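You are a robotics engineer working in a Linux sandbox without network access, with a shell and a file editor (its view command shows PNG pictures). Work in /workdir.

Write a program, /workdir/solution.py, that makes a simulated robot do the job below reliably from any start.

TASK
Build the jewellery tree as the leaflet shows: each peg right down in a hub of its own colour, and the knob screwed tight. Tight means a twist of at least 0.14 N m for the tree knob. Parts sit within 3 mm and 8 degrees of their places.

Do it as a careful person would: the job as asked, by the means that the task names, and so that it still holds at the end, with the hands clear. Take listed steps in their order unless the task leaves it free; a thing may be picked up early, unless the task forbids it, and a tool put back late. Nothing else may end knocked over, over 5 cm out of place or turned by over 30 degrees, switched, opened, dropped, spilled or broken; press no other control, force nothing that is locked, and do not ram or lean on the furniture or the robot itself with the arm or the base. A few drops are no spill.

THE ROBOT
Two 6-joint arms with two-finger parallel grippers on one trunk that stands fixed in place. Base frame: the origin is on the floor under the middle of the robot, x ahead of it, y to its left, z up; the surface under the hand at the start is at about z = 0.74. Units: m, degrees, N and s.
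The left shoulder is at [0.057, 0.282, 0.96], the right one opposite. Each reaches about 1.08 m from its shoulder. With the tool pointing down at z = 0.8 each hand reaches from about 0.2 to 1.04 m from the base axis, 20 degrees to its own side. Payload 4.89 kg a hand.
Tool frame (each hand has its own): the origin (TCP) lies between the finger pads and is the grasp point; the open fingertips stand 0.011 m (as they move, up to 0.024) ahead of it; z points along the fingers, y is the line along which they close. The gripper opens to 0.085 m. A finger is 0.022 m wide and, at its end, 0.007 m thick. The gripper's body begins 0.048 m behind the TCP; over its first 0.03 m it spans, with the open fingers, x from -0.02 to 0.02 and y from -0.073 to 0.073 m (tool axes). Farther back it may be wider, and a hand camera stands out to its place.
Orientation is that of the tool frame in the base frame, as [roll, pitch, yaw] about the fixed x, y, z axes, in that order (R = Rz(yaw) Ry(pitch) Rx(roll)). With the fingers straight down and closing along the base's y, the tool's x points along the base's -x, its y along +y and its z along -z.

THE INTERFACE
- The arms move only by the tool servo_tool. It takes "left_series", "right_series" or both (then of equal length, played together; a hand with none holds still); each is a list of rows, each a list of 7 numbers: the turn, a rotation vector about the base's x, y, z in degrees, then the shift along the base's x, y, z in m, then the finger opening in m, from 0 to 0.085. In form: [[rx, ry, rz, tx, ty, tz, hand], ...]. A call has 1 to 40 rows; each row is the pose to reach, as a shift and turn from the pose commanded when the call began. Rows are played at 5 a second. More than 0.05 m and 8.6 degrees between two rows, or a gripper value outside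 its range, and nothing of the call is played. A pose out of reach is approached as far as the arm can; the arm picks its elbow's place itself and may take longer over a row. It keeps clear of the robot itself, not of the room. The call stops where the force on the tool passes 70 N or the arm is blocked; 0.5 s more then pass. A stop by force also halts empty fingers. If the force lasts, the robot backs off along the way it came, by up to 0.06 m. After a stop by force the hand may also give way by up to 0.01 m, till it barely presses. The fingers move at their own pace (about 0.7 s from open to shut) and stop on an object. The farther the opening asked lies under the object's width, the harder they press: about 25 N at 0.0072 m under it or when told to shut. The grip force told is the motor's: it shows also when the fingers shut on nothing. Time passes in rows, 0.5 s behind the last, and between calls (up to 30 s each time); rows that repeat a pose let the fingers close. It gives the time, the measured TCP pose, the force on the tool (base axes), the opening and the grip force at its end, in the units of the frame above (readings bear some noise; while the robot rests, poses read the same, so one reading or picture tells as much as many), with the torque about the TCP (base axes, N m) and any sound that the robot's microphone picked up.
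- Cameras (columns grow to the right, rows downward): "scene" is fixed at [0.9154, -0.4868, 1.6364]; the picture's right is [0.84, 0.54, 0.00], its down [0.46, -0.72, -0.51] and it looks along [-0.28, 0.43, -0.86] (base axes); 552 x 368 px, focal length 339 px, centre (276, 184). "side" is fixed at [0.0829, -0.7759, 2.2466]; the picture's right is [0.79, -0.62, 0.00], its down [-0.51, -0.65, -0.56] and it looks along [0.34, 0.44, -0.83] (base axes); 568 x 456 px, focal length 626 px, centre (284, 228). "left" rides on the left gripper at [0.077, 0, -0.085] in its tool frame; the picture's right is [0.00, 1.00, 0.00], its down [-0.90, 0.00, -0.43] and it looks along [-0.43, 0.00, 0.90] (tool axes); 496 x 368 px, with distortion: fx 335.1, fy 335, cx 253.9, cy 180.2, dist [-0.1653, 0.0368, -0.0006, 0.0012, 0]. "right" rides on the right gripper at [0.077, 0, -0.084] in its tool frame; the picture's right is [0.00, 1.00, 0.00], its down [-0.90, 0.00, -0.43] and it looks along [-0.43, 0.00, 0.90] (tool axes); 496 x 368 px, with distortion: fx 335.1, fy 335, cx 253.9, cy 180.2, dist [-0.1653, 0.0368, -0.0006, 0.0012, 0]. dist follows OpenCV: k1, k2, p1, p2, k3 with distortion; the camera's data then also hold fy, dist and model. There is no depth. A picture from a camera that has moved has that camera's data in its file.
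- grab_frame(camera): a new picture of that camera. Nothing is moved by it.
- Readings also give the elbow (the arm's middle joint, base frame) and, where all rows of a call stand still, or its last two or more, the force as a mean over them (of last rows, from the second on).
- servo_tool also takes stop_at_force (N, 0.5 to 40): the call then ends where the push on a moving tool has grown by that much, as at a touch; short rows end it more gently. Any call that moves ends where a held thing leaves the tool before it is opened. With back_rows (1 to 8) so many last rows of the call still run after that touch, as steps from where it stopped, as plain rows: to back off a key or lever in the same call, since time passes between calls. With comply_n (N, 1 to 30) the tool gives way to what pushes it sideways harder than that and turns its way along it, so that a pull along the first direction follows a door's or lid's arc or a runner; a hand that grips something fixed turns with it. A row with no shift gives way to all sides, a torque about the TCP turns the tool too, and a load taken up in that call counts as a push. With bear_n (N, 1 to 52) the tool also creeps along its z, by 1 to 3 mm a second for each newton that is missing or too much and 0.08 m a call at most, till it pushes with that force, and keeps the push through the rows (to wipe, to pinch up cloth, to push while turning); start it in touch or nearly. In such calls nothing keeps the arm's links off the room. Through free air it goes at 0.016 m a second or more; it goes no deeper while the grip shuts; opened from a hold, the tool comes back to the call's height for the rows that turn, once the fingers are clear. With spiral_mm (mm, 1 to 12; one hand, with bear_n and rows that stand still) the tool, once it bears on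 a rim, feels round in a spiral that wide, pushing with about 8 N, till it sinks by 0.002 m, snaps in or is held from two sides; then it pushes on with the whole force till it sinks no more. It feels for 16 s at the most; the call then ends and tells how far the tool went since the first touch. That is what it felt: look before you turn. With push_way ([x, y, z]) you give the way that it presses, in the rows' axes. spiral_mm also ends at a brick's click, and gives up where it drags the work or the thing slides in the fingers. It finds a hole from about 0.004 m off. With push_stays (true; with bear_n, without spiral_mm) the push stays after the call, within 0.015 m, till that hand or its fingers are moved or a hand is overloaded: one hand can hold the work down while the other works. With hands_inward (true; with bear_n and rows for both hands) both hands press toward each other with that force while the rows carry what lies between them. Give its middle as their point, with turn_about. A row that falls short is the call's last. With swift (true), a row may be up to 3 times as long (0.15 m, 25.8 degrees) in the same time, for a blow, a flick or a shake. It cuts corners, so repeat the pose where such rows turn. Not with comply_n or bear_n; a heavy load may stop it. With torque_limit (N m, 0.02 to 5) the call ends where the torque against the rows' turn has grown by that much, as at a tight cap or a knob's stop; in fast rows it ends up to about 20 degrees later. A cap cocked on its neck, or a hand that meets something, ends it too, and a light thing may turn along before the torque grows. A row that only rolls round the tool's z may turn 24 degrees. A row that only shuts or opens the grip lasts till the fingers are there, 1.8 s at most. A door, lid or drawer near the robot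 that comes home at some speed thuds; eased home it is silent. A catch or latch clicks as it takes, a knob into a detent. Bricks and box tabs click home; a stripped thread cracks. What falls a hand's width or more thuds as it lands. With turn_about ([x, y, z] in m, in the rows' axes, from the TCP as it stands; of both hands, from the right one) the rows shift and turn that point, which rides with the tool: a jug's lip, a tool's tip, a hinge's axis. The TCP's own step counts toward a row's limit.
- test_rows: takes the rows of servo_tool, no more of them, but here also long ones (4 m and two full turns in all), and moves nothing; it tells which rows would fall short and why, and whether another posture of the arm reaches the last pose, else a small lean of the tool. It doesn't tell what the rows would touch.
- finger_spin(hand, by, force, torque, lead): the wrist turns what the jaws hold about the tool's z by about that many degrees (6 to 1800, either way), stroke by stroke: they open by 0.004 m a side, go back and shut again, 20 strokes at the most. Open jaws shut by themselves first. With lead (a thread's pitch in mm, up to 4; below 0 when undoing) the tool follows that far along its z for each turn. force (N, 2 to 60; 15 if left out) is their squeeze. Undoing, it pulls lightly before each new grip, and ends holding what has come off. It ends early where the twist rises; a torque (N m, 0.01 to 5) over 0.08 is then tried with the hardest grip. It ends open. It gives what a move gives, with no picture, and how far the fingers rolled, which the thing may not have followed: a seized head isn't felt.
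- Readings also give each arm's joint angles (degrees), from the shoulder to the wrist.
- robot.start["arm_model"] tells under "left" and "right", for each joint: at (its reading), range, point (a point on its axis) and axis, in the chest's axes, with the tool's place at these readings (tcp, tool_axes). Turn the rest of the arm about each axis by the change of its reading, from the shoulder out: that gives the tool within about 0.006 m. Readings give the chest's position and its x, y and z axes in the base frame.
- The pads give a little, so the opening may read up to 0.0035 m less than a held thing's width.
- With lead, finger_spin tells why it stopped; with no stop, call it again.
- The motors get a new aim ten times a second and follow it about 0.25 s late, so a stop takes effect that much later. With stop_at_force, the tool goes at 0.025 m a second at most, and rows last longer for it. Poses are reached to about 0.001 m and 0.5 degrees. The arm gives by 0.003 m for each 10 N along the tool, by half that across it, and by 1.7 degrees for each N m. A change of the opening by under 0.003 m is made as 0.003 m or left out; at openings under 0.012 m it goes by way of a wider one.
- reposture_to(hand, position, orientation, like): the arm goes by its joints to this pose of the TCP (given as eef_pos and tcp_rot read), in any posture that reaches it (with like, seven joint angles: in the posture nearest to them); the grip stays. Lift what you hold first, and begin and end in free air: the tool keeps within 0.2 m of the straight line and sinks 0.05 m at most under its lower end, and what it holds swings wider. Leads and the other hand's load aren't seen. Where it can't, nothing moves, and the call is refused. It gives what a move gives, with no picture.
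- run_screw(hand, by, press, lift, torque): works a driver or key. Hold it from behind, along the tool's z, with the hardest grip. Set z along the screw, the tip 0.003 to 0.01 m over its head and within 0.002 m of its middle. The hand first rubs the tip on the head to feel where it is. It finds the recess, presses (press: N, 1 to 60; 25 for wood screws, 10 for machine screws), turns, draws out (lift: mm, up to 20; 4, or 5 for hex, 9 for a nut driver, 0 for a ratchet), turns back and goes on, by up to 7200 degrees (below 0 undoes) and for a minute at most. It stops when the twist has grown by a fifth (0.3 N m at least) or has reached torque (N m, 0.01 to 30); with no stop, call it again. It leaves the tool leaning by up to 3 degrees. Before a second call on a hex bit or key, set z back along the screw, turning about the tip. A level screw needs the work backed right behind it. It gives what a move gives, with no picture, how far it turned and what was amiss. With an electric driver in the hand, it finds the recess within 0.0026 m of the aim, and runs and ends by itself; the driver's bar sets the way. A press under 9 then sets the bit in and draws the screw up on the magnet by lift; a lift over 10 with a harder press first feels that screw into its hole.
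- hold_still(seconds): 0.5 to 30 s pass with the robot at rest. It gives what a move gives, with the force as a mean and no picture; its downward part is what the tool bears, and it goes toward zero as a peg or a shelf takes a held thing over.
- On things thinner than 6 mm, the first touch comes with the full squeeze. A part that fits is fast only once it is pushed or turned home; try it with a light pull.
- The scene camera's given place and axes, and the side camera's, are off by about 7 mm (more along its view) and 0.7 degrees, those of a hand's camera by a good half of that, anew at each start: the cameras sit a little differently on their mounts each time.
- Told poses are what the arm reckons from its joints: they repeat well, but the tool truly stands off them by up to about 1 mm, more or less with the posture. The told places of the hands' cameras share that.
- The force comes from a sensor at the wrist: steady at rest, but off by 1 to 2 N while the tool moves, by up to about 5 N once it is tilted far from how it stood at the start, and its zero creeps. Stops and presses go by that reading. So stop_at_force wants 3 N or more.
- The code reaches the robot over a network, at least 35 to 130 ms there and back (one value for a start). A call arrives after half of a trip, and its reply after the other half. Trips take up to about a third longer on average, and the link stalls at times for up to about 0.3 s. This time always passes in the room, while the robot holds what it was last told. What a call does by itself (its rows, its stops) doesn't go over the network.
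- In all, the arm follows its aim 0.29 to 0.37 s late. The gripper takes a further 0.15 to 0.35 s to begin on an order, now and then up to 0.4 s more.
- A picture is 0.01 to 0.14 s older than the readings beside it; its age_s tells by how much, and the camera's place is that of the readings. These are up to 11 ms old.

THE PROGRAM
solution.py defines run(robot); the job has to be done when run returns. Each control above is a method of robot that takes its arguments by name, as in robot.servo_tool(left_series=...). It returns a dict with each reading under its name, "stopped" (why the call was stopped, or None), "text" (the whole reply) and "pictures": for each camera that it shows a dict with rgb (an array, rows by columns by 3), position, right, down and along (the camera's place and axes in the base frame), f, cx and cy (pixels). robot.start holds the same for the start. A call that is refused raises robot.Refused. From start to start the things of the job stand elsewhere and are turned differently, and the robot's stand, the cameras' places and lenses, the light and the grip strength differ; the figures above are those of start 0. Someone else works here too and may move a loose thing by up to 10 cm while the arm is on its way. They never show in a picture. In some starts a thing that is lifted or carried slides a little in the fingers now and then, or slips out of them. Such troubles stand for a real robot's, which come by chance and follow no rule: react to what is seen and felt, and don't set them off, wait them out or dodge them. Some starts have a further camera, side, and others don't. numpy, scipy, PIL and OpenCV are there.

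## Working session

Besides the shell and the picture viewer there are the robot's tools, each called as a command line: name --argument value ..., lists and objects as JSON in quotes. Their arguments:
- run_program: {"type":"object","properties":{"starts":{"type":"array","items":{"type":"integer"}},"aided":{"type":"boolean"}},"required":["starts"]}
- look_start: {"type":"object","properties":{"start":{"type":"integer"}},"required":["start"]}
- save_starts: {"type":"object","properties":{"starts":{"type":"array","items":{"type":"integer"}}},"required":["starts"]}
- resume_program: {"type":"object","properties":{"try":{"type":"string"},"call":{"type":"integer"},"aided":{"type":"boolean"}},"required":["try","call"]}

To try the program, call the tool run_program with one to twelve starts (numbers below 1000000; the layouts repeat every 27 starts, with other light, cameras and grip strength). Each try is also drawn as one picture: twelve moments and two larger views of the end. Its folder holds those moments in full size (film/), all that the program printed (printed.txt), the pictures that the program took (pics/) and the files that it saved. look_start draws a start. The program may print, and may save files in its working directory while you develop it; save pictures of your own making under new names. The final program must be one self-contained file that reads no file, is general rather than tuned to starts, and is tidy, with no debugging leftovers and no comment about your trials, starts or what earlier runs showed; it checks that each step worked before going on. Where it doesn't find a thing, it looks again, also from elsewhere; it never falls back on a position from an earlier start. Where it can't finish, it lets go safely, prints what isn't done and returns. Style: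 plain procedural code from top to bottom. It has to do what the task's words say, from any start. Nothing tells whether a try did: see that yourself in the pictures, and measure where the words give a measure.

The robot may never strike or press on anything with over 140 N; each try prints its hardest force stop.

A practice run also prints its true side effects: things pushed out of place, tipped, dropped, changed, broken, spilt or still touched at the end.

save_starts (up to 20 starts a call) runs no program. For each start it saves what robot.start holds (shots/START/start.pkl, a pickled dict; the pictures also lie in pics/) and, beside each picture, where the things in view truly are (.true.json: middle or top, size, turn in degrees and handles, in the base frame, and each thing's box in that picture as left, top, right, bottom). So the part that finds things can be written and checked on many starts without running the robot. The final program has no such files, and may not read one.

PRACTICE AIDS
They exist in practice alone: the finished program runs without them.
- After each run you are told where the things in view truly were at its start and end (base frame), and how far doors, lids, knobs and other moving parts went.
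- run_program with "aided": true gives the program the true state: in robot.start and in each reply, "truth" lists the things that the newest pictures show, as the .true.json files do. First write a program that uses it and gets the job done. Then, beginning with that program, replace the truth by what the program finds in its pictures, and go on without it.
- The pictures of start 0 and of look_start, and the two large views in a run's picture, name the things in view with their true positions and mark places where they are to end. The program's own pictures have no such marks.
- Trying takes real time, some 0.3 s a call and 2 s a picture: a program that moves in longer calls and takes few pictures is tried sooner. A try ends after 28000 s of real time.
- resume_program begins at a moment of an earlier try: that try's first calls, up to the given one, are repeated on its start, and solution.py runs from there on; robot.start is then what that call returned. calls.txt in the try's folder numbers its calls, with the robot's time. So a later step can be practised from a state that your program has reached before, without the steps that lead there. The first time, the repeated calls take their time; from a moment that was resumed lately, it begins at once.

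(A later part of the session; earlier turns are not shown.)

```bash
cd /workdir && cat src/p3*.py src/p4*.py
```

```text
# ---------------------------------------------------------------- the arms and hands

HANDS = ('left', 'right')
SHOULDER = np.array([0.06, -0.42, 0.96])                # the right arm; the left one is its mirror image
UPPER_ARM, FOREARM, WRIST_OFFSET, WRIST_LINK, TOOL_LENGTH = 0.425, 0.392, 0.134, 0.1, 0.242
JOINT_LOW = np.array([-100, -40, 14, -50, 18, -173.5])
JOINT_HIGH = np.array([100, 100, 150, 255, 162, 173.5])
MIRROR = dict(left=np.array([1.0, -1.0, 1.0, 1.0]), right=np.ones(4))
OPEN = 0.085
LOOSE_GAP = dict(foot=0.04, dish=0.044, spacer=0.04, hub=0.072, peg=0.026, knob=0.046)
PAD_HALF_WIDTH = 0.011


def fingertip(gap):
    """How far the fingertips stand ahead of the TCP at this opening."""
    return 0.024 - 0.013 * (gap / OPEN) ** 2.2


@functools.cache
def hand_shape(gap):
    """The solids of a hand in its tool frame."""
    g, tip = gap / 2, fingertip(gap)
    solids = [block((0, 0, -0.075), (0.015, 0.022, 0.027)), block((0, 0, -0.085), (0.015, 0.042, 0.015)),
              cone((0, 0, -0.1), (0, 0, -0.2), 0.0375), block((-0.042, 0, -0.101), (0.012, 0.017, 0.019)),
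              block((0.081, 0, -0.099), (0.013, 0.013, 0.013), turn(Y, -25)),
              cone((0.037, 0, -0.122), (0.07, 0, -0.107), 0.005)]
    for side in (-1, 1):
        solids += [block((0, side * (g + 0.0036), tip - 0.01875), (PAD_HALF_WIDTH, 0.0036, 0.01875)),
                   block((0, side * (g + 0.0098), tip - 0.023), (0.0075, 0.0037, 0.017))]
        inner, outer = (g + 0.008, tip - 0.042), (g + 0.0265, tip - 0.05)
        knuckle = (0.056 + 0.16 * g, -0.062 - 0.56 * g)
        for a, b, width in (((0.013, -0.077), inner, 0.018), (inner, outer, 0.0135),
                            (outer, knuckle, 0.012), (knuckle, (0.031, -0.083), 0.009)):
            a, b = np.array([0, side * a[0], a[1]]), np.array([0, side * b[0], b[1]])
            along = unit(b - a)
            solids.append(block((a + b) / 2, (width, 0.0065, norm(b - a) / 2 + 0.005), np.c_[X, np.cross(along, X), along]))
    return solids


@functools.cache
def hand_beads(gap):
    return beads(hand_shape(gap))


def mirrored(hand, T):
    return T * np.outer(MIRROR[hand], MIRROR[hand])


def dot(a, b):
    return (a * b).sum(-1)


def arm_axes(q1):
    zero = np.zeros_like(q1)
    return np.c_[np.cos(q1), np.sin(q1), zero], np.c_[-np.sin(q1), np.cos(q1), zero]


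def in_plane(outward, angle):
    return np.sin(angle)[:, None] * outward + np.cos(angle)[:, None] * Z


def joints_for(hand, poses):
    """Joint angles for a series of tool poses, with the elbow up; NaN where one is out of reach."""
    T = mirrored(hand, np.reshape(poses, (-1, 4, 4)))
    tool_x, tool_z = T[:, :3, 0], T[:, :3, 2]
    wrist = T[:, :3, 3] - TOOL_LENGTH * tool_z - SHOULDER
    with np.errstate(invalid='ignore'):
        q1 = np.arctan2(wrist[:, 1], wrist[:, 0]) - np.arcsin(WRIST_OFFSET / norm(wrist[:, :2], axis=1))
        outward, inward = arm_axes(q1)
        lean = (np.arctan2(dot(tool_z, outward), tool_z[:, 2]) % (2 * np.pi)) - np.pi / 2
        link = in_plane(outward, lean)
        r, z = dot(wrist - WRIST_LINK * link, outward), (wrist - WRIST_LINK * link)[:, 2]
        q3 = np.arccos((r * r + z * z - UPPER_ARM ** 2 - FOREARM ** 2) / (2 * UPPER_ARM * FOREARM))
        q2 = np.arctan2(r, z) - np.arctan2(FOREARM * np.sin(q3), UPPER_ARM + FOREARM * np.cos(q3))
        q6 = np.arctan2(dot(tool_x, np.cross(link, tool_z)), -dot(tool_x, link))
        q = np.degrees(np.c_[q1, q2, q3, q2 + q3 + np.pi / 2 - lean, np.arccos(dot(tool_z, inward)), q6])
    q[~((q > JOINT_LOW) & (q < JOINT_HIGH)).all(1)] = np.nan
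    return q


def arm_pose(hand, joints):
    """For a series of joint angles: the tool poses, the balls that fill the arm, and their radii."""
    q1, q2, q3, q4, q5, q6 = np.radians(np.reshape(joints, (-1, 6))).T
    outward, inward = arm_axes(q1)
    lean = q2 + q3 - q4 + np.pi / 2
    link = in_plane(outward, lean)
    elbow = SHOULDER + UPPER_ARM * in_plane(outward, q2)
    bend = elbow + FOREARM * in_plane(outward, q2 + q3)
    knee = bend + WRIST_OFFSET * inward
    wrist = knee + WRIST_LINK * link
    tool_z = np.sin(q5)[:, None] * in_plane(outward, lean + np.pi / 2) + np.cos(q5)[:, None] * inward
    tool_x = np.sin(q6)[:, None] * np.cross(link, tool_z) - np.cos(q6)[:, None] * link
    T = np.tile(np.eye(4), (len(q1), 1, 1))
    T[:, :3] = np.stack([tool_x, np.cross(tool_z, tool_x), tool_z, wrist + TOOL_LENGTH * tool_z], -1)
    limbs = ((elbow, bend, 12, 0.048), (SHOULDER + 0.138 * inward, elbow + 0.138 * inward, 8, 0.068),
             (elbow, elbow + 0.138 * inward, 3, 0.068), (bend - 0.015 * inward, knee, 6, 0.05),
             (knee - 0.025 * link, wrist, 5, 0.048), (wrist - 0.025 * tool_z, wrist + 0.05 * tool_z, 4, 0.046))
    centres = np.concatenate([np.linspace(a, b, n, axis=1) for a, b, n, _ in limbs], 1)
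    return mirrored(hand, T), centres * MIRROR[hand][:3], np.concatenate([[r] * n for _, _, n, r in limbs])


# ---------------------------------------------------------------- what is known, and moving

link = {}           # the robot's interface
arms = {}           # per hand: measured pose, joints, opening and force; its camera; what it holds
things = []         # each has a kind, a pose and a place: 'table', 'tree', or the hand that holds it
furniture = []      # solids that never move
ROOMY = 0.05        # clearances are not told apart beyond this
PARKED = dict(left=frame(pointing(0), (0.45, 0.5, 1.12)), right=frame(pointing(0), (0.45, -0.5, 1.12)))


class Trouble(Exception):
    """A step went wrong; it can be tried again after a new look."""


def the(kind):
    return next(t for t in things if t['kind'] == kind)


def loose(kind):
    return [t for t in things if t['kind'] == kind and t['place'] == 'table']


def fitted(kind):
    return [t for t in things if t['kind'] == kind and t['place'] == 'tree']


def on_tree():
    return [t for t in things if t['place'] == 'tree']


def forget(*gone):
    things[:] = [t for t in things if not any(t is g for g in gone)]


def next_part():
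    """The first part in the leaflet's order that is not on the tree."""
    return next((kind for k, kind in enumerate(STEPS) if len(fitted(kind)) <= STEPS[:k].count(kind)), None)


def inside_worktop(spots):
    """How far each spot lies inside the stretch of table over which the kit was laid out."""
    return np.array([cv2.pointPolygonTest(link['worktop'], (float(x), float(y)), True) for x, y in spots])


def move_tree(part, seen):
    """Moves the whole tree so that this part of it stands as seen. A hub turns with its pegs."""
    before = part['pose']
    level = frame(turn(Z, bearing(seen[:3, 0])), (*seen[:2, 3], before[2, 3]))
    for thing in on_tree():
        rides = thing is part or part['kind'] in ('foot', thing['kind'].split()[0] + ' hub')
        thing['pose'] = level @ inverse(before) @ thing['pose'] if rides else shifted(thing['pose'], (level - before)[:3, 3])


def carry_along(hand):
    held = arms[hand]['held']
    if held and held['kind'] == 'foot':
        move_tree(held, arms[hand]['pose'] @ held['in hand'])
    elif held:
        held['pose'] = arms[hand]['pose'] @ held['in hand']


def take_readings(reply):
    for hand in HANDS:
        axes = Rotation.from_euler('xyz', reply[hand + '_tcp_rot'], degrees=True).as_matrix()
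        arms[hand].update(pose=frame(axes, reply[hand + '_eef_pos']), gap=reply[hand + '_finger_gap'],
                          joints=np.delete(reply[hand + '_joint angles'], 2),
                          force=np.array(reply.get(hand + '_mean force', reply[hand + '_ft_force'])))
        carry_along(hand)


def clearance(hand, joints, gap, load=None, skip=(), parked=True):
    """For a series of joint angles: how far arm, hand and load stay from all else, with the other arm parked or not."""
    joints = np.reshape(joints, (-1, 6))
    room = np.full(len(joints), -1.0)
    reached = ~np.isnan(joints[:, 0])
    if not reached.any():
        return room
    T, limb, limb_radius = arm_pose(hand, joints[reached])
    tool = hand_beads(round(gap, 3))
    tool = np.c_[tool[:, :3], tool[:, 3] + 0.06 * (norm(tool[:, :3], axis=1) - 0.035).clip(0, 0.12)]
    if load:
        b = shape_beads(load['kind'])
        tool = np.r_[tool, np.c_[apply(load['in hand'], b[:, :3]), b[:, 3]]]
    P = np.concatenate([limb, tool[:, :3] @ T[:, :3, :3].transpose(0, 2, 1) + T[:, None, :3, 3]], 1)
    radius = np.r_[limb_radius + 0.007, tool[:, 3]]
    least = np.minimum(P[..., 2] - TABLE - radius, ROOMY).min(1)
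    least = np.minimum(least, (0.72 - np.abs(P[..., 1]) - radius).min(1))
    least = np.minimum(least, P[:, len(limb_radius):, 0].min(1) - 0.2)

    other = 'left' if hand == 'right' else 'right'
    other_tool, other_limb, other_radius = arm_pose(other, joints_for(other, PARKED[other]) if parked else arms[other]['joints'])
    coarse = radius > 0.016
    for centres, radii, mine in ((other_limb, other_radius + 0.03, coarse),
                                 (apply(other_tool[0], [[(0, 0, -0.05), (0, 0, -0.12)]]), np.full(2, 0.13), coarse),
                                 (limb[:, :12], limb_radius[:12], coarse & (np.arange(len(radius)) >= len(limb_radius)))):
        apart = norm(P[:, mine, None] - centres[:, None], axis=-1) - radius[mine, None] - radii
        least = np.minimum(least, apart.min((1, 2)))

    low, high = (P - radius[:, None]).min(1) - ROOMY, (P + radius[:, None]).max(1) + ROOMY
    obstacles = [(np.eye(4), [s], s['a'], np.abs(s['R']) @ s['half']) for s in furniture]
    obstacles += [(t['pose'], shape(t['kind']), middle(t), np.abs(t['pose'][:3, :3]) @ bounds(t['kind'])[1])
                  for t in things if t['place'] not in HANDS and not any(t is s for s in skip)]
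    for pose, solids, centre, half in obstacles:
        rows = np.flatnonzero(((centre + half > low) & (centre - half < high)).all(1))
        if len(rows):
            i, j = np.nonzero((np.abs(P[rows] - centre) - half).max(2) < radius + least[rows, None].clip(0))
            np.minimum.at(least, rows[i], distance(solids, apply(inverse(pose), P[rows[i], j])) - radius[j])
    room[reached] = least
    return room


def between(A, B, steps):
    """Poses along the straight way from A to B, without A."""
    swing = turn_of(B[:3, :3] @ A[:3, :3].T)
    return np.array([frame(turn(swing, f) @ A[:3, :3], A[:3, 3] + f * (B - A)[:3, 3])
                     for f in np.arange(1, steps + 1) / steps])


def play(hand, poses, opening=None, **limits):
    """Moves the hand through the poses. Tells whether one of the limits ended the move."""
    arm = arms[hand]
    arm['opening'] = arm['opening'] if opening is None else opening
    poses = list(poses)
    while poses:
        rows = []
        while poses and len(rows) < 40:
            swing = turn_of(poses[0][:3, :3] @ arm['pose'][:3, :3].T)
            if rows and norm(swing) > 160:
                break
            rows.append([float(v) for v in (*swing, *(poses.pop(0) - arm['pose'])[:3, 3], arm['opening'])])
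        reply = link['robot'].servo_tool(**{hand + '_series': rows}, **limits)
        take_readings(reply)
        check_hold(hand, reply)
        if reply['stopped'] and not (limits and 'as was asked' in reply['stopped']):
            raise Trouble(f'the {hand} arm stopped: {reply["stopped"]}')
        if reply['stopped']:
            return True
    return False


def check_hold(hand, reply):
    held = arms[hand]['held']
    if held and ('left the tool' in (reply['stopped'] or '') or arms[hand]['gap'] < 0.65 * WIDTH[family(held['kind'])]):
        arms[hand]['held'] = None
        if held['kind'] != 'foot':
            forget(held)
        set_fingers(hand, LOOSE_GAP[family(held['kind'])])
        raise Trouble(f'the {held["kind"]} slipped out of the {hand} hand')


def glide(hand, goal, step=0.01, rest=0, **limits):
    """A straight move."""
    start = arms[hand]['pose']
    steps = max(norm((goal - start)[:3, 3]) / step, norm(turn_of(goal[:3, :3] @ start[:3, :3].T)) / min(400 * step, 7), 1)
    return play(hand, [*between(start, goal, math.ceil(steps))] + [goal] * rest, **limits)


def settle_at(hand, goal, within):
    """A short straight move, corrected until the measured pose is the goal."""
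    for _ in range(3):
        if norm((goal - arms[hand]['pose'])[:3, 3]) > within:
            glide(hand, goal, step=0.008, rest=1)


def set_fingers(hand, opening):
    play(hand, [arms[hand]['pose']] * 2, opening)


def find_path(hand, goal):
    """The quickest clear way to a pose through a handful of stepping poses, as rows to play."""
    arm = arms[hand]
    gap = arm['gap'] if arm['held'] else arm['opening']
    rod = next((t['pose'][:3, 3] for t in things if t['kind'] == 'foot'), np.zeros(3))
    stones = [goal, PARKED[hand]]
    for end in (arm['pose'], goal):
        away = unit((apply(end, (0, 0, -0.04)) - rod) * (1, 1, 0))
        ways = [up * Z + out * away for up in (0, 0.04, 0.1, 0.18, 0.28) for out in (0, 0.06, 0.15) if up or out]
        ways += [-back * end[:3, 2] for back in (0.03, 0.08)]
        stones += [shifted(end, way) for way in ways]
        for pull in (0, 0.12, 0.25):
            spot = end[:3, 3] + pull * unit(PARKED[hand][:3, 3] - end[:3, 3])
            stones += [frame(pointing(bearing(np.cross(end[:3, 1], Z))), (*spot[:2], z)) for z in (0.95, 1.13)]
    nodes = np.r_[[arm['joints']], joints_for(hand, stones)]
    room = clearance(hand, nodes, gap, arm['held'], parked=False)
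    if room[1] < 0:
        return None
    nodes = nodes[(room > 0.012) | (np.arange(len(nodes)) < 2)]
    sweep = np.abs(nodes[:, None] - nodes[None]) @ np.radians([0.8, 0.7, 0.5, 0.3, 0.25, 0.1])
    cost, legs = sweep + 0.08, {}
    if arm['held']:
        cost += 10 * (-inside_worktop(arm_pose(hand, nodes)[0][:, :2, 3])).clip(0)
    for _ in range(250):
        length, before = dijkstra(cost, indices=0, return_predecessors=True)
        if np.isinf(length[1]):
            return None
        route = [1]
        while route[0] != 0:
            route.insert(0, before[route[0]])
        for a, b in itertools.pairwise(route):
            if (a, b) not in legs:
                joints = np.linspace(nodes[a], nodes[b], 2 + int(sweep[a, b] / 0.015))
                free, T = clearance(hand, joints, gap, arm['held'], parked=False), arm_pose(hand, joints)[0]
                near_ends = [r - 0.002 + 0.2 * norm((T - end)[:, :3, 3], axis=1) for r, end in zip(room, (arm['pose'], goal))]
                if (free < np.minimum(np.minimum(*near_ends), 0.015)).any():
                    cost[a, b] = 0
                    break
                legs[a, b] = paced(hand, joints, T, free)
        else:
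            return [T for leg in itertools.pairwise(route) for T in legs[leg]]
    return None


def paced(hand, joints, T, free):
    """Spaces the rows of a leg: slow where there is little room, and with a halt at its end."""
    step = np.clip(0.9 * np.minimum(free[1:], free[:-1]), 0.01, 0.04)
    swing = norm(turn_of(T[1:, :3, :3] @ T[:-1, :3, :3].transpose(0, 2, 1)), axis=1)
    time = np.r_[0, np.cumsum(np.maximum(norm(np.diff(T[:, :3, 3], axis=0), axis=1) / step, swing / np.minimum(300 * step, 7.5)))]
    ticks = np.r_[np.linspace(0, time[-1], math.ceil(time[-1]) + 1)[1:], time[-1]]
    return arm_pose(hand, np.stack([np.interp(ticks, time, q) for q in joints.T], 1))[0]


def travel(hand, goal):
    """A planned move. The other arm is parked first."""
    for mover, pose in [(h, PARKED[h]) for h in HANDS if h != hand] + [(hand, goal)]:
        if mover == hand or norm((arms[mover]['pose'] - pose)[:3, 3]) > 0.02:
            rows = find_path(mover, pose)
            if rows is None:
                raise Trouble(f'no clear way for the {mover} arm')
            play(mover, rows)
    link['busy'] = hand
```

```bash
cd /workdir && cat src/p5*.py src/p6*.py
```

```text
# ---------------------------------------------------------------- pictures

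PAINT = dict(dish=('yellow', 0.4, 3), spacer=('yellow', 0.24, 3), knob=('yellow', 0.17, 0.6), foot=('light', 0, 9), square=('light', 0, 9),
             teal=('teal', 0.25, 3), pink=('pink', 0.2, 3), yellow=('yellow', 0.45, 3))     # plane, least and most
ON_TABLE = np.diag([0.02, 0.02, 0.0002, 0.2, 0.2, 20])      # how far a fit may shift and turn a thing
TILTED = np.diag([0.02, 0.02, 0.0002, 12, 12, 20])
ANYWHERE = np.diag([0.02, 0.02, 0.01, 12, 12, 20])
MOUNT_SLACK = np.array([0.005] * 3 + [0.5] * 3)
VIEW_SLACK = np.array([0.0004] * 3 + [0.04] * 3)


def make_view(hand, picture):
    """A hand camera's picture, with its lens, its told place and a plane for each colour of the kit."""
    arm = arms[hand]
    axes = Rotation.from_matrix(np.array([picture['right'], picture['down'], picture['along']]).T).as_matrix()
    rgb = cv2.GaussianBlur(np.asarray(picture['rgb'], np.float32), (0, 0), 0.6)
    logs = np.log(cv2.GaussianBlur(rgb, (0, 0), 0.6) + 8)
    tint = logs[..., [0, 2]] - logs[..., 1:2]
    red, blue = np.moveaxis(tint - np.median(tint[norm(tint, axis=2) < 0.2], 0), 2, 0)
    planes = dict(teal=(-red).clip(0), pink=(red + blue.clip(None, 0)).clip(0), yellow=(red.clip(None, 0) - blue).clip(0),
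                  light=logs.min(2))
    lens = np.array([[picture['f'], 0, picture['cx']], [0, picture.get('fy', picture['f']), picture['cy']], [0, 0, 1]])
    return dict(hand=hand, rgb=rgb, planes=planes, lens=lens, dist=np.array(picture.get('dist', np.zeros(5)), float),
                told=frame(axes, picture['position']), tool=arm['pose'], gap=round(arm['gap'], 3), error=np.zeros(6))


def take_view(hand):
    return make_view(hand, link['robot'].grab_frame(camera=hand)['pictures'][hand])


def camera_of(view):
    return view['told'] @ nudge(arms[view['hand']]['mount error'] + view['error'])


def pixels(view, C):
    """Where points given in the camera's frame show in the picture."""
    x, y = (np.clip(C[..., k] / np.maximum(C[..., 2], 1e-3), -1.5, 1.5) for k in (0, 1))
    k1, k2, p1, p2, k3 = view['dist']
    r2 = x * x + y * y
    gain = 1 + r2 * (k1 + r2 * (k2 + r2 * k3))
    bent = np.stack([x * gain + 2 * p1 * x * y + p2 * (r2 + 2 * x * x), y * gain + p1 * (r2 + 2 * y * y) + 2 * p2 * x * y], -1)
    return bent * np.diag(view['lens'])[:2] + view['lens'][:2, 2]


def project(view, P):
    return pixels(view, apply(inverse(camera_of(view)), P))


def rays(view, uv):
    xy = cv2.undistortPointsIter(np.reshape(uv, (-1, 1, 2)).astype(float), view['lens'], view['dist'], None, None, (3, 20, 1e-6))
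    return unit(np.c_[xy.reshape(-1, 2), np.ones(len(xy))])


def in_picture(view, uv, rim=4):
    return ((uv > rim) & (uv < np.array(view['rgb'].shape[1::-1]) - 1 - rim)).all(-1)


def sample(image, uv):
    if image.ndim == 3:
        return np.stack([sample(image[..., k], uv) for k in range(image.shape[2])], -1)
    return map_coordinates(image, uv.reshape(-1, 2)[:, ::-1].T, order=1, mode='nearest').reshape(uv.shape[:-1])


def hidden(view, P, skip=None):
    """Which points lie behind the hand, the furniture or a known thing other than skip."""
    eye = camera_of(view)[:3, 3]
    dirs, far = unit(P - eye), norm(P - eye, axis=1)
    behind = np.zeros(len(P), bool)
    screens = [(view['tool'], hand_shape(view['gap'])[6:], -0.001), (np.eye(4), furniture, 0)]
    for t in things:
        o = middle(t) - eye
        if t is not skip and ((o @ o - (dirs @ o) ** 2) < norm(bounds(t['kind'])[1]) ** 2).any():
            screens.append((t['pose'], shape(t['kind']), 0))
    for pose, solids, shrink in screens:
        behind |= ray_depth(solids, apply(inverse(pose), eye), dirs @ pose[:3, :3], shrink) < far - 0.001
    return behind


def outline(view, thing):
    """The edges of a thing that this view should show: points, pixels, outward normals, and which bound it."""
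    solids, camera = shape(thing['kind']), camera_of(view)
    T = inverse(camera) @ thing['pose']
    eye = inverse(T)[:3, 3]
    P, tangent = contours(solids, eye)
    uv = pixels(view, apply(T, P))
    shown = in_picture(view, uv) & (ray_depth(solids, eye, unit(P - eye), 0.0001) > norm(P - eye, axis=1) - 0.001)
    if not shown.any():
        return None
    C, uv = apply(T, P[shown]), uv[shown]
    normal = unit(pixels(view, apply(T, (P + 1e-4 * tangent)[shown])) - uv)[:, ::-1] * (1, -1)
    beside = rays(view, np.r_[uv + 2 * normal, uv - 2 * normal])
    ahead, back = np.isfinite(ray_depth(solids, eye, beside @ T[:3, :3])).reshape(2, -1)
    normal[ahead & ~back] *= -1
    free = ~hidden(view, apply(camera, beside * np.tile(norm(C, axis=1), 2)[:, None]), thing).reshape(2, -1).any(0)
    return dict(C=C[free], uv=uv[free], normal=normal[free], outer=(ahead != back)[free]) if free.any() else None


def find_edges(view, line, reach):
    """For each point of an outline: how many pixels off the nearest strong edge lies, and its strength."""
    steps = np.arange(-reach - 1, reach + 1.01, 0.25)
    along = line['normal'][:, ::-1] * (1, -1)
    across = line['uv'][:, None] + steps[:, None] * line['normal'][:, None]
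    profile = sample(view['rgb'], np.array([across + k * along[:, None] for k in (-0.7, 0.7)])).mean(0)
    rise = profile[:, 6:] - profile[:, :-6]
    grey = rise.mean(2)
    power = np.sqrt(grey ** 2 + 2 * ((rise - grey[..., None]) ** 2).sum(2))
    before, here, after, steps = power[:, :-2], power[:, 1:-1], power[:, 2:], steps[4:-4]
    peaks = here * (here >= before) * (here > after)
    i, k = np.arange(len(here)), np.argmax(peaks * np.exp(-0.5 * (steps / reach) ** 2), 1)
    fine = (before - after)[i, k] / np.minimum((before - 2 * here + after)[i, k], -1e-6)
    return steps[k] + 0.125 * fine.clip(-1, 1), peaks[i, k]


def fit(views, subjects, slack, reaches=(6, 4, 2.5, 2), calibrate=False):
    """Moves the subjects, and with calibrate the cameras, until their outlines lie on the views' edges."""
    starts = [(t['pose'], middle(t)) for t in subjects]
    first, count = slack.shape[1] * len(subjects), 6 * (len(HANDS) + len(views)) * calibrate
    z = np.zeros(first + count)
    if calibrate:
        z[first:] = np.r_[np.ravel([arms[h]['mount error'] / MOUNT_SLACK for h in HANDS]),
                          np.ravel([v['error'] / VIEW_SLACK for v in views])]
    for reach in reaches:
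        slopes, offsets, weights = [np.zeros((0, len(z)))], [[]], [[]]
        for (i, view), (j, thing) in itertools.product(enumerate(views), enumerate(subjects)):
            line = outline(view, thing)
            if line is None:
                continue
            offset, strength = find_edges(view, line, reach)
            C, camera = line['C'], camera_of(view)
            G = np.stack([dot(pixels(view, C + 1e-5 * e) - line['uv'], line['normal']) for e in (X, Y, Z)], 1) / 1e-5
            W, J = G @ camera[:3, :3].T, np.zeros((len(C), len(z)))
            J[:, j * slack.shape[1]:(j + 1) * slack.shape[1]] = np.c_[W, np.radians(np.cross(apply(camera, C) - middle(thing), W))] @ slack
            if calibrate:
                for k, size in ((HANDS.index(view['hand']), MOUNT_SLACK), (len(HANDS) + i, VIEW_SLACK)):
                    J[:, first + 6 * k:first + 6 * k + 6] = -np.c_[G, np.radians(np.cross(C, G))] * size
            slopes.append(J)
            offsets.append(offset)
            weights.append((strength / 14).clip(0, 1) ** 2)
        J, offset, weight = np.concatenate(slopes), np.concatenate(offsets), np.concatenate(weights)
        step = np.zeros_like(z)
        for scale in np.geomspace(reach, 0.25 * reach, 5):
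            Jw = J.T * (weight / (1 + ((offset - J @ step) / scale) ** 2) ** 2 / (0.5 * reach) ** 2)
            step = np.linalg.solve(Jw @ J + np.eye(len(z)), Jw @ offset - z)
        z += step
        for thing, (pose, pivot), own in zip(subjects, starts, z[:first].reshape(len(subjects), -1)):
            thing['pose'] = shifted(nudge(slack @ own) @ shifted(pose, -pivot), pivot)
        if calibrate:
            for hand, own in zip(HANDS, z[first:].reshape(-1, 6)):
                arms[hand]['mount error'] = own * MOUNT_SLACK
            for view, own in zip(views, z[first:].reshape(-1, 6)[len(HANDS):]):
                view['error'] = own * VIEW_SLACK


def support(views, thing):
    """For all points of a thing's outlines: whether it lies on an edge, has the right colour inside, and bounds it."""
    plane, least, most = PAINT[thing['kind'].split()[0]]
    rows = [np.zeros((0, 3))]
    for view in views:
        line = outline(view, thing)
        if line is None or not line['outer'].any():
            continue
        zoom = max(1, 0.2 / line['C'][:, 2].mean())
        offset, strength = find_edges(view, line, 1.75 * zoom)
        on_edge = (strength > 5) / (1 + (offset / (1.2 * zoom)) ** 4)
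        inside, outside = (sample(view['planes'][plane], line['uv'] + k * zoom * line['normal']) for k in (-2.2, 2.2))
        level = np.percentile(inside[line['outer']], 60)
        if thing['kind'] in ('dish', 'spacer'):
            inside = np.maximum(inside, level)          # brass glints white in places
        painted = (inside - outside > 0.15 * level) * (least < level < most) | (plane == 'light')
        rows.append(np.c_[on_edge, painted, line['outer']])
    on_edge, painted, outer = np.concatenate(rows).T
    return on_edge, painted, outer > 0


def agreement(views, thing):
    """How well the views bear out a thing's silhouette and its inner edges, and how many points they show."""
    on_edge, painted, outer = support(views, thing)
    return (on_edge * painted)[outer].sum() / max(outer.sum(), 1), on_edge[~outer].sum() / ((~outer).sum() + 10), outer.sum()


def evidence(views, thing):
    """The points that speak for a pose less those against it, and the share of the silhouette that is borne out."""
    on_edge, painted, outer = support(views, thing)
    bounding = (on_edge * (0.7 + 0.3 * painted))[outer]
    return (bounding - 0.5).sum() + 0.5 * (on_edge - 0.4)[~outer].sum(), bounding.sum() / (len(bounding) + 2)


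def fit_well(views, thing, slack, enough=0.7):
    """Fits one thing from several beginnings and keeps the best, with a liking for small moves. Gives its score."""
    start, pivot, best = thing['pose'], middle(thing), (-np.inf, 0, None)
    beginnings = [(np.zeros(slack.shape[1]), reaches) for reaches in ((4, 2.5, 2), (8, 5, 3, 2), (14, 9, 6, 4, 2.5, 2))]
    beginnings += [(z * (1 + k / 12), (12, 8, 5, 3, 2, 2)) for k, z in enumerate(np.random.default_rng(0).normal(size=(36, slack.shape[1])))]
    for k, (z, reaches) in enumerate(beginnings):
        if k % 6 == 3 and best[1] > enough:
            break
        thing['pose'] = shifted(nudge(slack @ z) @ shifted(start, -pivot), pivot)
        fit(views, [thing], slack, reaches)
        fit(views, [thing], 0.5 * slack, (2, 2))
        z = np.linalg.pinv(slack) @ np.r_[middle(thing) - pivot, turn_of(thing['pose'][:3, :3] @ start[:3, :3].T)]
        worth, score = evidence(views, thing)
        best = max(best, (worth - 2 * math.log1p(z @ z), score, thing['pose']), key=lambda b: b[0])
    thing['pose'] = best[2]
    return best[1]


# ---------------------------------------------------------------- finding things

CELL = 0.002
GRID = np.stack(np.meshgrid(np.arange(0.3, 1.2, CELL), np.arange(-0.7, 0.7, CELL), indexing='ij'), -1)
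KIT = {'foot': 1, 'dish': 1, **{c + ' hub': 1 for c in TIERS}, 'knob': 1, **{c + ' peg': 4 for c in TIERS}, 'spacer': 3}


def top_map(view, plane, height):
    """A colour plane as it would lie on the grid at this height, and which cells the picture covers."""
    uv = project(view, np.dstack([GRID, np.full(GRID.shape[:2], height)])).astype(np.float32)
    return cv2.remap(view['planes'][plane], uv, None, cv2.INTER_LINEAR, borderMode=cv2.BORDER_REPLICATE), in_picture(view, uv)


def bright_shape(views, height, outlines):
    """Which of these flat outlines (points, inward normals) has the most light inside its edge, and where."""
    slopes, cover = np.zeros((2, *GRID.shape[:2]), np.float32), 1
    for view in views:
        light, covered = top_map(view, 'light', height)
        slope = np.array(np.gradient(cv2.GaussianBlur(light, (0, 0), 1.2)))
        slopes += covered * slope / (norm(slope, axis=0) + 0.025)
        cover = cover + covered
    best = (-1, 0, None)
    for k, (P, inward) in enumerate(outlines):
        half = int(np.abs(P).max() / CELL) + 2
        kernels = np.zeros((2, 2 * half + 1, 2 * half + 1), np.float32)
        kernels[(slice(None), *(half + np.round(P / CELL).astype(int)).T)] = inward.T / len(P)
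        match = sum(cv2.filter2D(np.float32(s / np.maximum(cover - 1, 1)), -1, kernel, borderType=cv2.BORDER_CONSTANT)
                    for s, kernel in zip(slopes, kernels))
        best = max(best, (match.max(), k, tuple(GRID.reshape(-1, 2)[match.argmax()])))
    return best


def foot_guess(views):
    P = circle(np.zeros(3), Z, FOOT_RADIUS, 120)[0][:, :2]
    match, _, spot = bright_shape(views, TABLE + HEIGHT['foot'], [(P, -unit(P))])
    return [dict(kind='foot', pose=frame(p=(*spot, TABLE)), place='table')] if match > 0.25 else []


@functools.cache
def rests(kind):
    """The ways a thing can lie on the table, each with the middle of its thickest place over the origin."""
    sort = family(kind)
    turns = dict(dish=[np.eye(3), turn(Y, 180)], spacer=[np.eye(3), turn(Y, 90)], knob=[np.eye(3), turn(Y, 90)], peg=[turn(Y, 90), turn(Y, 88.3)],
                 hub=[np.eye(3), turn(Y, 180), turn(Y, 90) @ turn(Z, 45 - SOCKET_BEARING.get(kind.split()[0], 0))])[sort]
    b = shape_beads(kind)
    thickest = b[b[:, 3].argmax(), :3] if sort == 'peg' else bounds(kind)[0]
    poses = [frame(R, (*-(R @ thickest)[:2], TABLE - (b[:, :3] @ R[2] - b[:, 3]).min())) for R in turns]
    if sort == 'peg':
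        poses[0][2, 3] = TABLE + RACK_HEIGHT
    return [(T, apply(T, thickest)[2]) for T in poses]


@functools.cache
def core_and_halo(kind, rest):
    """Points just inside and just outside a resting thing."""
    T, height = rests(kind)[rest]
    P = np.stack(np.meshgrid(np.arange(-0.12, 0.06, 0.0025), np.arange(-0.06, 0.06, 0.0025), [height]), -1).reshape(-1, 3)
    d = distance(shape(kind), apply(inverse(T), P))
    return [Q[::1 + len(Q) // 70] for Q in (P[(d < -0.001) & (d > -0.007)], P[(d > 0.002) & (d < 0.005)])]


def guesses(view, kind):
    """Rough poses at which blobs of the right colour and size might be this kind of thing."""
    if kind == 'foot':
        return foot_guess([view])
    plane, least, _ = PAINT[kind.split()[0]]
    radius = dict(dish=0.046, hub=0.024, knob=0.014, spacer=0.012, peg=0.008)[family(kind)] / CELL
    image, covered = top_map(view, plane, TABLE + 0.015)
    image = np.minimum(image, 2.2 * least)
    blobs = cv2.GaussianBlur(image, (0, 0), 0.55 * radius) - cv2.GaussianBlur(image, (0, 0), 1.3 * radius)
    spots = GRID[(blobs == cv2.dilate(blobs, np.ones((5, 5)))) & (blobs > 0.22 * least) & covered]
    spots = np.c_[spots, np.full(len(spots), TABLE + 0.015)]
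    eye, found = camera_of(view)[:3, 3], []
    for spot, (k, (T, height)) in itertools.product(spots[~hidden(view, spots)], enumerate(rests(kind))):
        spot = (eye + (spot - eye) * (height - eye[2]) / (spot[2] - eye[2])) * (1, 1, 0)
        spun = family(kind) == 'hub' or abs(T[2, 2]) < 0.5
        swings = Rotation.from_euler('z', np.arange(0, 360 if spun else 1, 3)[:, None], degrees=True).as_matrix()
        inside, outside = (np.minimum(sample(view['planes'][plane], project(view, spot + P @ swings.transpose(0, 2, 1))), 2.2 * least).mean(1)
                           for P in core_and_halo(kind, k))
        best = np.argmax(inside - outside)
        if inside[best] > 0.8 * least and outside[best] < 0.8 * inside[best]:
            found.append(dict(kind=kind, pose=frame(swings[best], spot) @ T, place='table', score=(inside - outside)[best]))
    return sorted(found, key=lambda t: -t['score'])[:5 * KIT[kind] + 2]


def leaflet_guess(views):
    """The leaflet's lower edge is the one bright straight edge of its length on the table."""
    along = np.arange(-0.3, 0.3, 2 * CELL)
    sign = np.where(np.abs(along) < LEAFLET_WIDTH / 2, 1.4, -1.4)[:, None]
    yaws = np.arange(-25, 25.1, 1.0)
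    match, k, spot = bright_shape(views, TABLE, [(np.outer(along, heading(a + 90)[:2]), sign * heading(a)[:2]) for a in yaws])
    return dict(kind='leaflet', pose=frame(turn(Z, yaws[k]), (*spot, TABLE)), place='table', score=match)


def missing(kind):
    return KIT[kind] - sum(t['kind'] == kind for t in things)


def rate(views, thing):
    """Notes on a thing how well it fits the views; the rank settles rivalries for one blob."""
    thing['score'], inner, points = agreement(views, thing)
    thing['rank'] = thing['score'] + (0.04 * racked(thing) if family(thing['kind']) == 'peg' else 0.3 * inner) - 3 / (points + 1)
    return thing['score'] if points > 25 else 0.0


def sightings(views, kind, slack=ON_TABLE):
    """Candidates for a kind of thing, each fitted to the one view that suggested it, the best first."""
    found = []
    for view in views:
        for thing in guesses(view, kind):
            fit([view], [thing], slack, (5, 3))
            if rate([view], thing) > 0.45:
                found.append({**thing, 'view': view})
    return sorted(found, key=lambda t: -t['rank'])


def taken(thing):
    """Whether a known thing fills the place of a candidate, or one of its kind explains its blob."""
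    P = shape_beads(thing['kind'])
    P, radius, eye = apply(thing['pose'], P[P[:, 3] > 0, :3]), P[P[:, 3] > 0, 3], camera_of(thing['view'])[:3, 3]
    for known in things:
        back, solids = inverse(known['pose']), shape(known['kind'])
        if (distance(solids, apply(back, P)) < radius - 0.0035).mean() > 0.15:
            return True
        if known['kind'] == thing['kind'] and np.isfinite(ray_depth(solids, apply(back, eye), unit(P - eye) @ back[:3, :3].T)).mean() > 0.5:
            return True
    return False


def distinct(candidates):
    kept = []
    for thing in candidates:
        if not any(norm(middle(thing) - middle(t)) < 0.004 and thing['pose'][:3, 2] @ t['pose'][:3, 2] > 0.99 for t in kept):
            kept.append(thing)
    return kept


def propped(views, kind):
    """Candidates that lie on or against something else."""
    found = []
    for thing in distinct([t for t in sightings(views, kind, TILTED) if not taken(t)])[:8]:
        ray = camera_of(thing['view'])[:3, 3] - middle(thing)
        for lift in (0, 0.012, 0.024):
            found.append({**thing, 'pose': shifted(thing['pose'], lift * ray / ray[2]), 'propped': True})
            fit(views, found[-1:], ANYWHERE, (8, 5, 3, 2, 2))
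    return found


def find(views, kind, anywhere=False):
    """Adds the things of a kind that the views show and that are not yet known."""
    rivals = distinct([t for t in sightings(views, kind) if not taken(t)])
    for thing in rivals:
        fit(views, [thing], ON_TABLE, (4, 2.5, 2))
    rivals += propped(views, kind) if anywhere else []
    for thing in sorted([t for t in rivals if rate(views, t) > 0.55], key=lambda t: 0.06 * ('propped' in t) - t['rank']):
        if missing(kind) and not taken(thing):
            things.append(thing)


def racked(peg):
    return abs(middle(peg)[2] - TABLE - RACK_HEIGHT) < 0.002 and abs(peg['pose'][2, 2]) < 0.02


def place_rack(colour):
    """A rack lies under its four pegs, as long as they are all there."""
    pegs = [t for t in loose(colour + ' peg') if racked(t)]
    if len(pegs) == 4 and all(norm(middle(a) - middle(b)) < 0.14 for a, b in itertools.combinations(pegs, 2)):
        centre, along = np.mean([middle(t) for t in pegs], 0), np.sum([t['pose'][:3, 2] for t in pegs], 0)
        forget(*loose(colour + ' rack'))
        things.append(dict(kind=colour + ' rack', pose=frame(turn(Z, bearing(along)), (*centre[:2], TABLE)), place='table'))


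def calibrate(views):
    """Works out how the hand cameras really sit, from the upright things of which there is only one."""
    for kind in [k for k, count in KIT.items() if count == 1]:
        best = [[t for t in sightings([view], kind) if t['pose'][2, 2] > 0.9][:1] for view in views]
        seen = [t for ts in best for t in ts]
        if seen:
            spots = np.array([t['pose'][:3, 3] for t in seen])
            near = norm(spots[:, None] - spots, axis=2) < 0.03
            k = np.argmax((near + 0.01 * np.eye(len(seen))) @ [t['score'] - 0.45 for t in seen])
            things.append({**seen[k], 'pose': frame(seen[k]['pose'][:3, :3], spots[near[k]].mean(0))})
    fit(views, things, ON_TABLE, (14, 10, 7, 5, 3), calibrate=True)
    things.clear()
```

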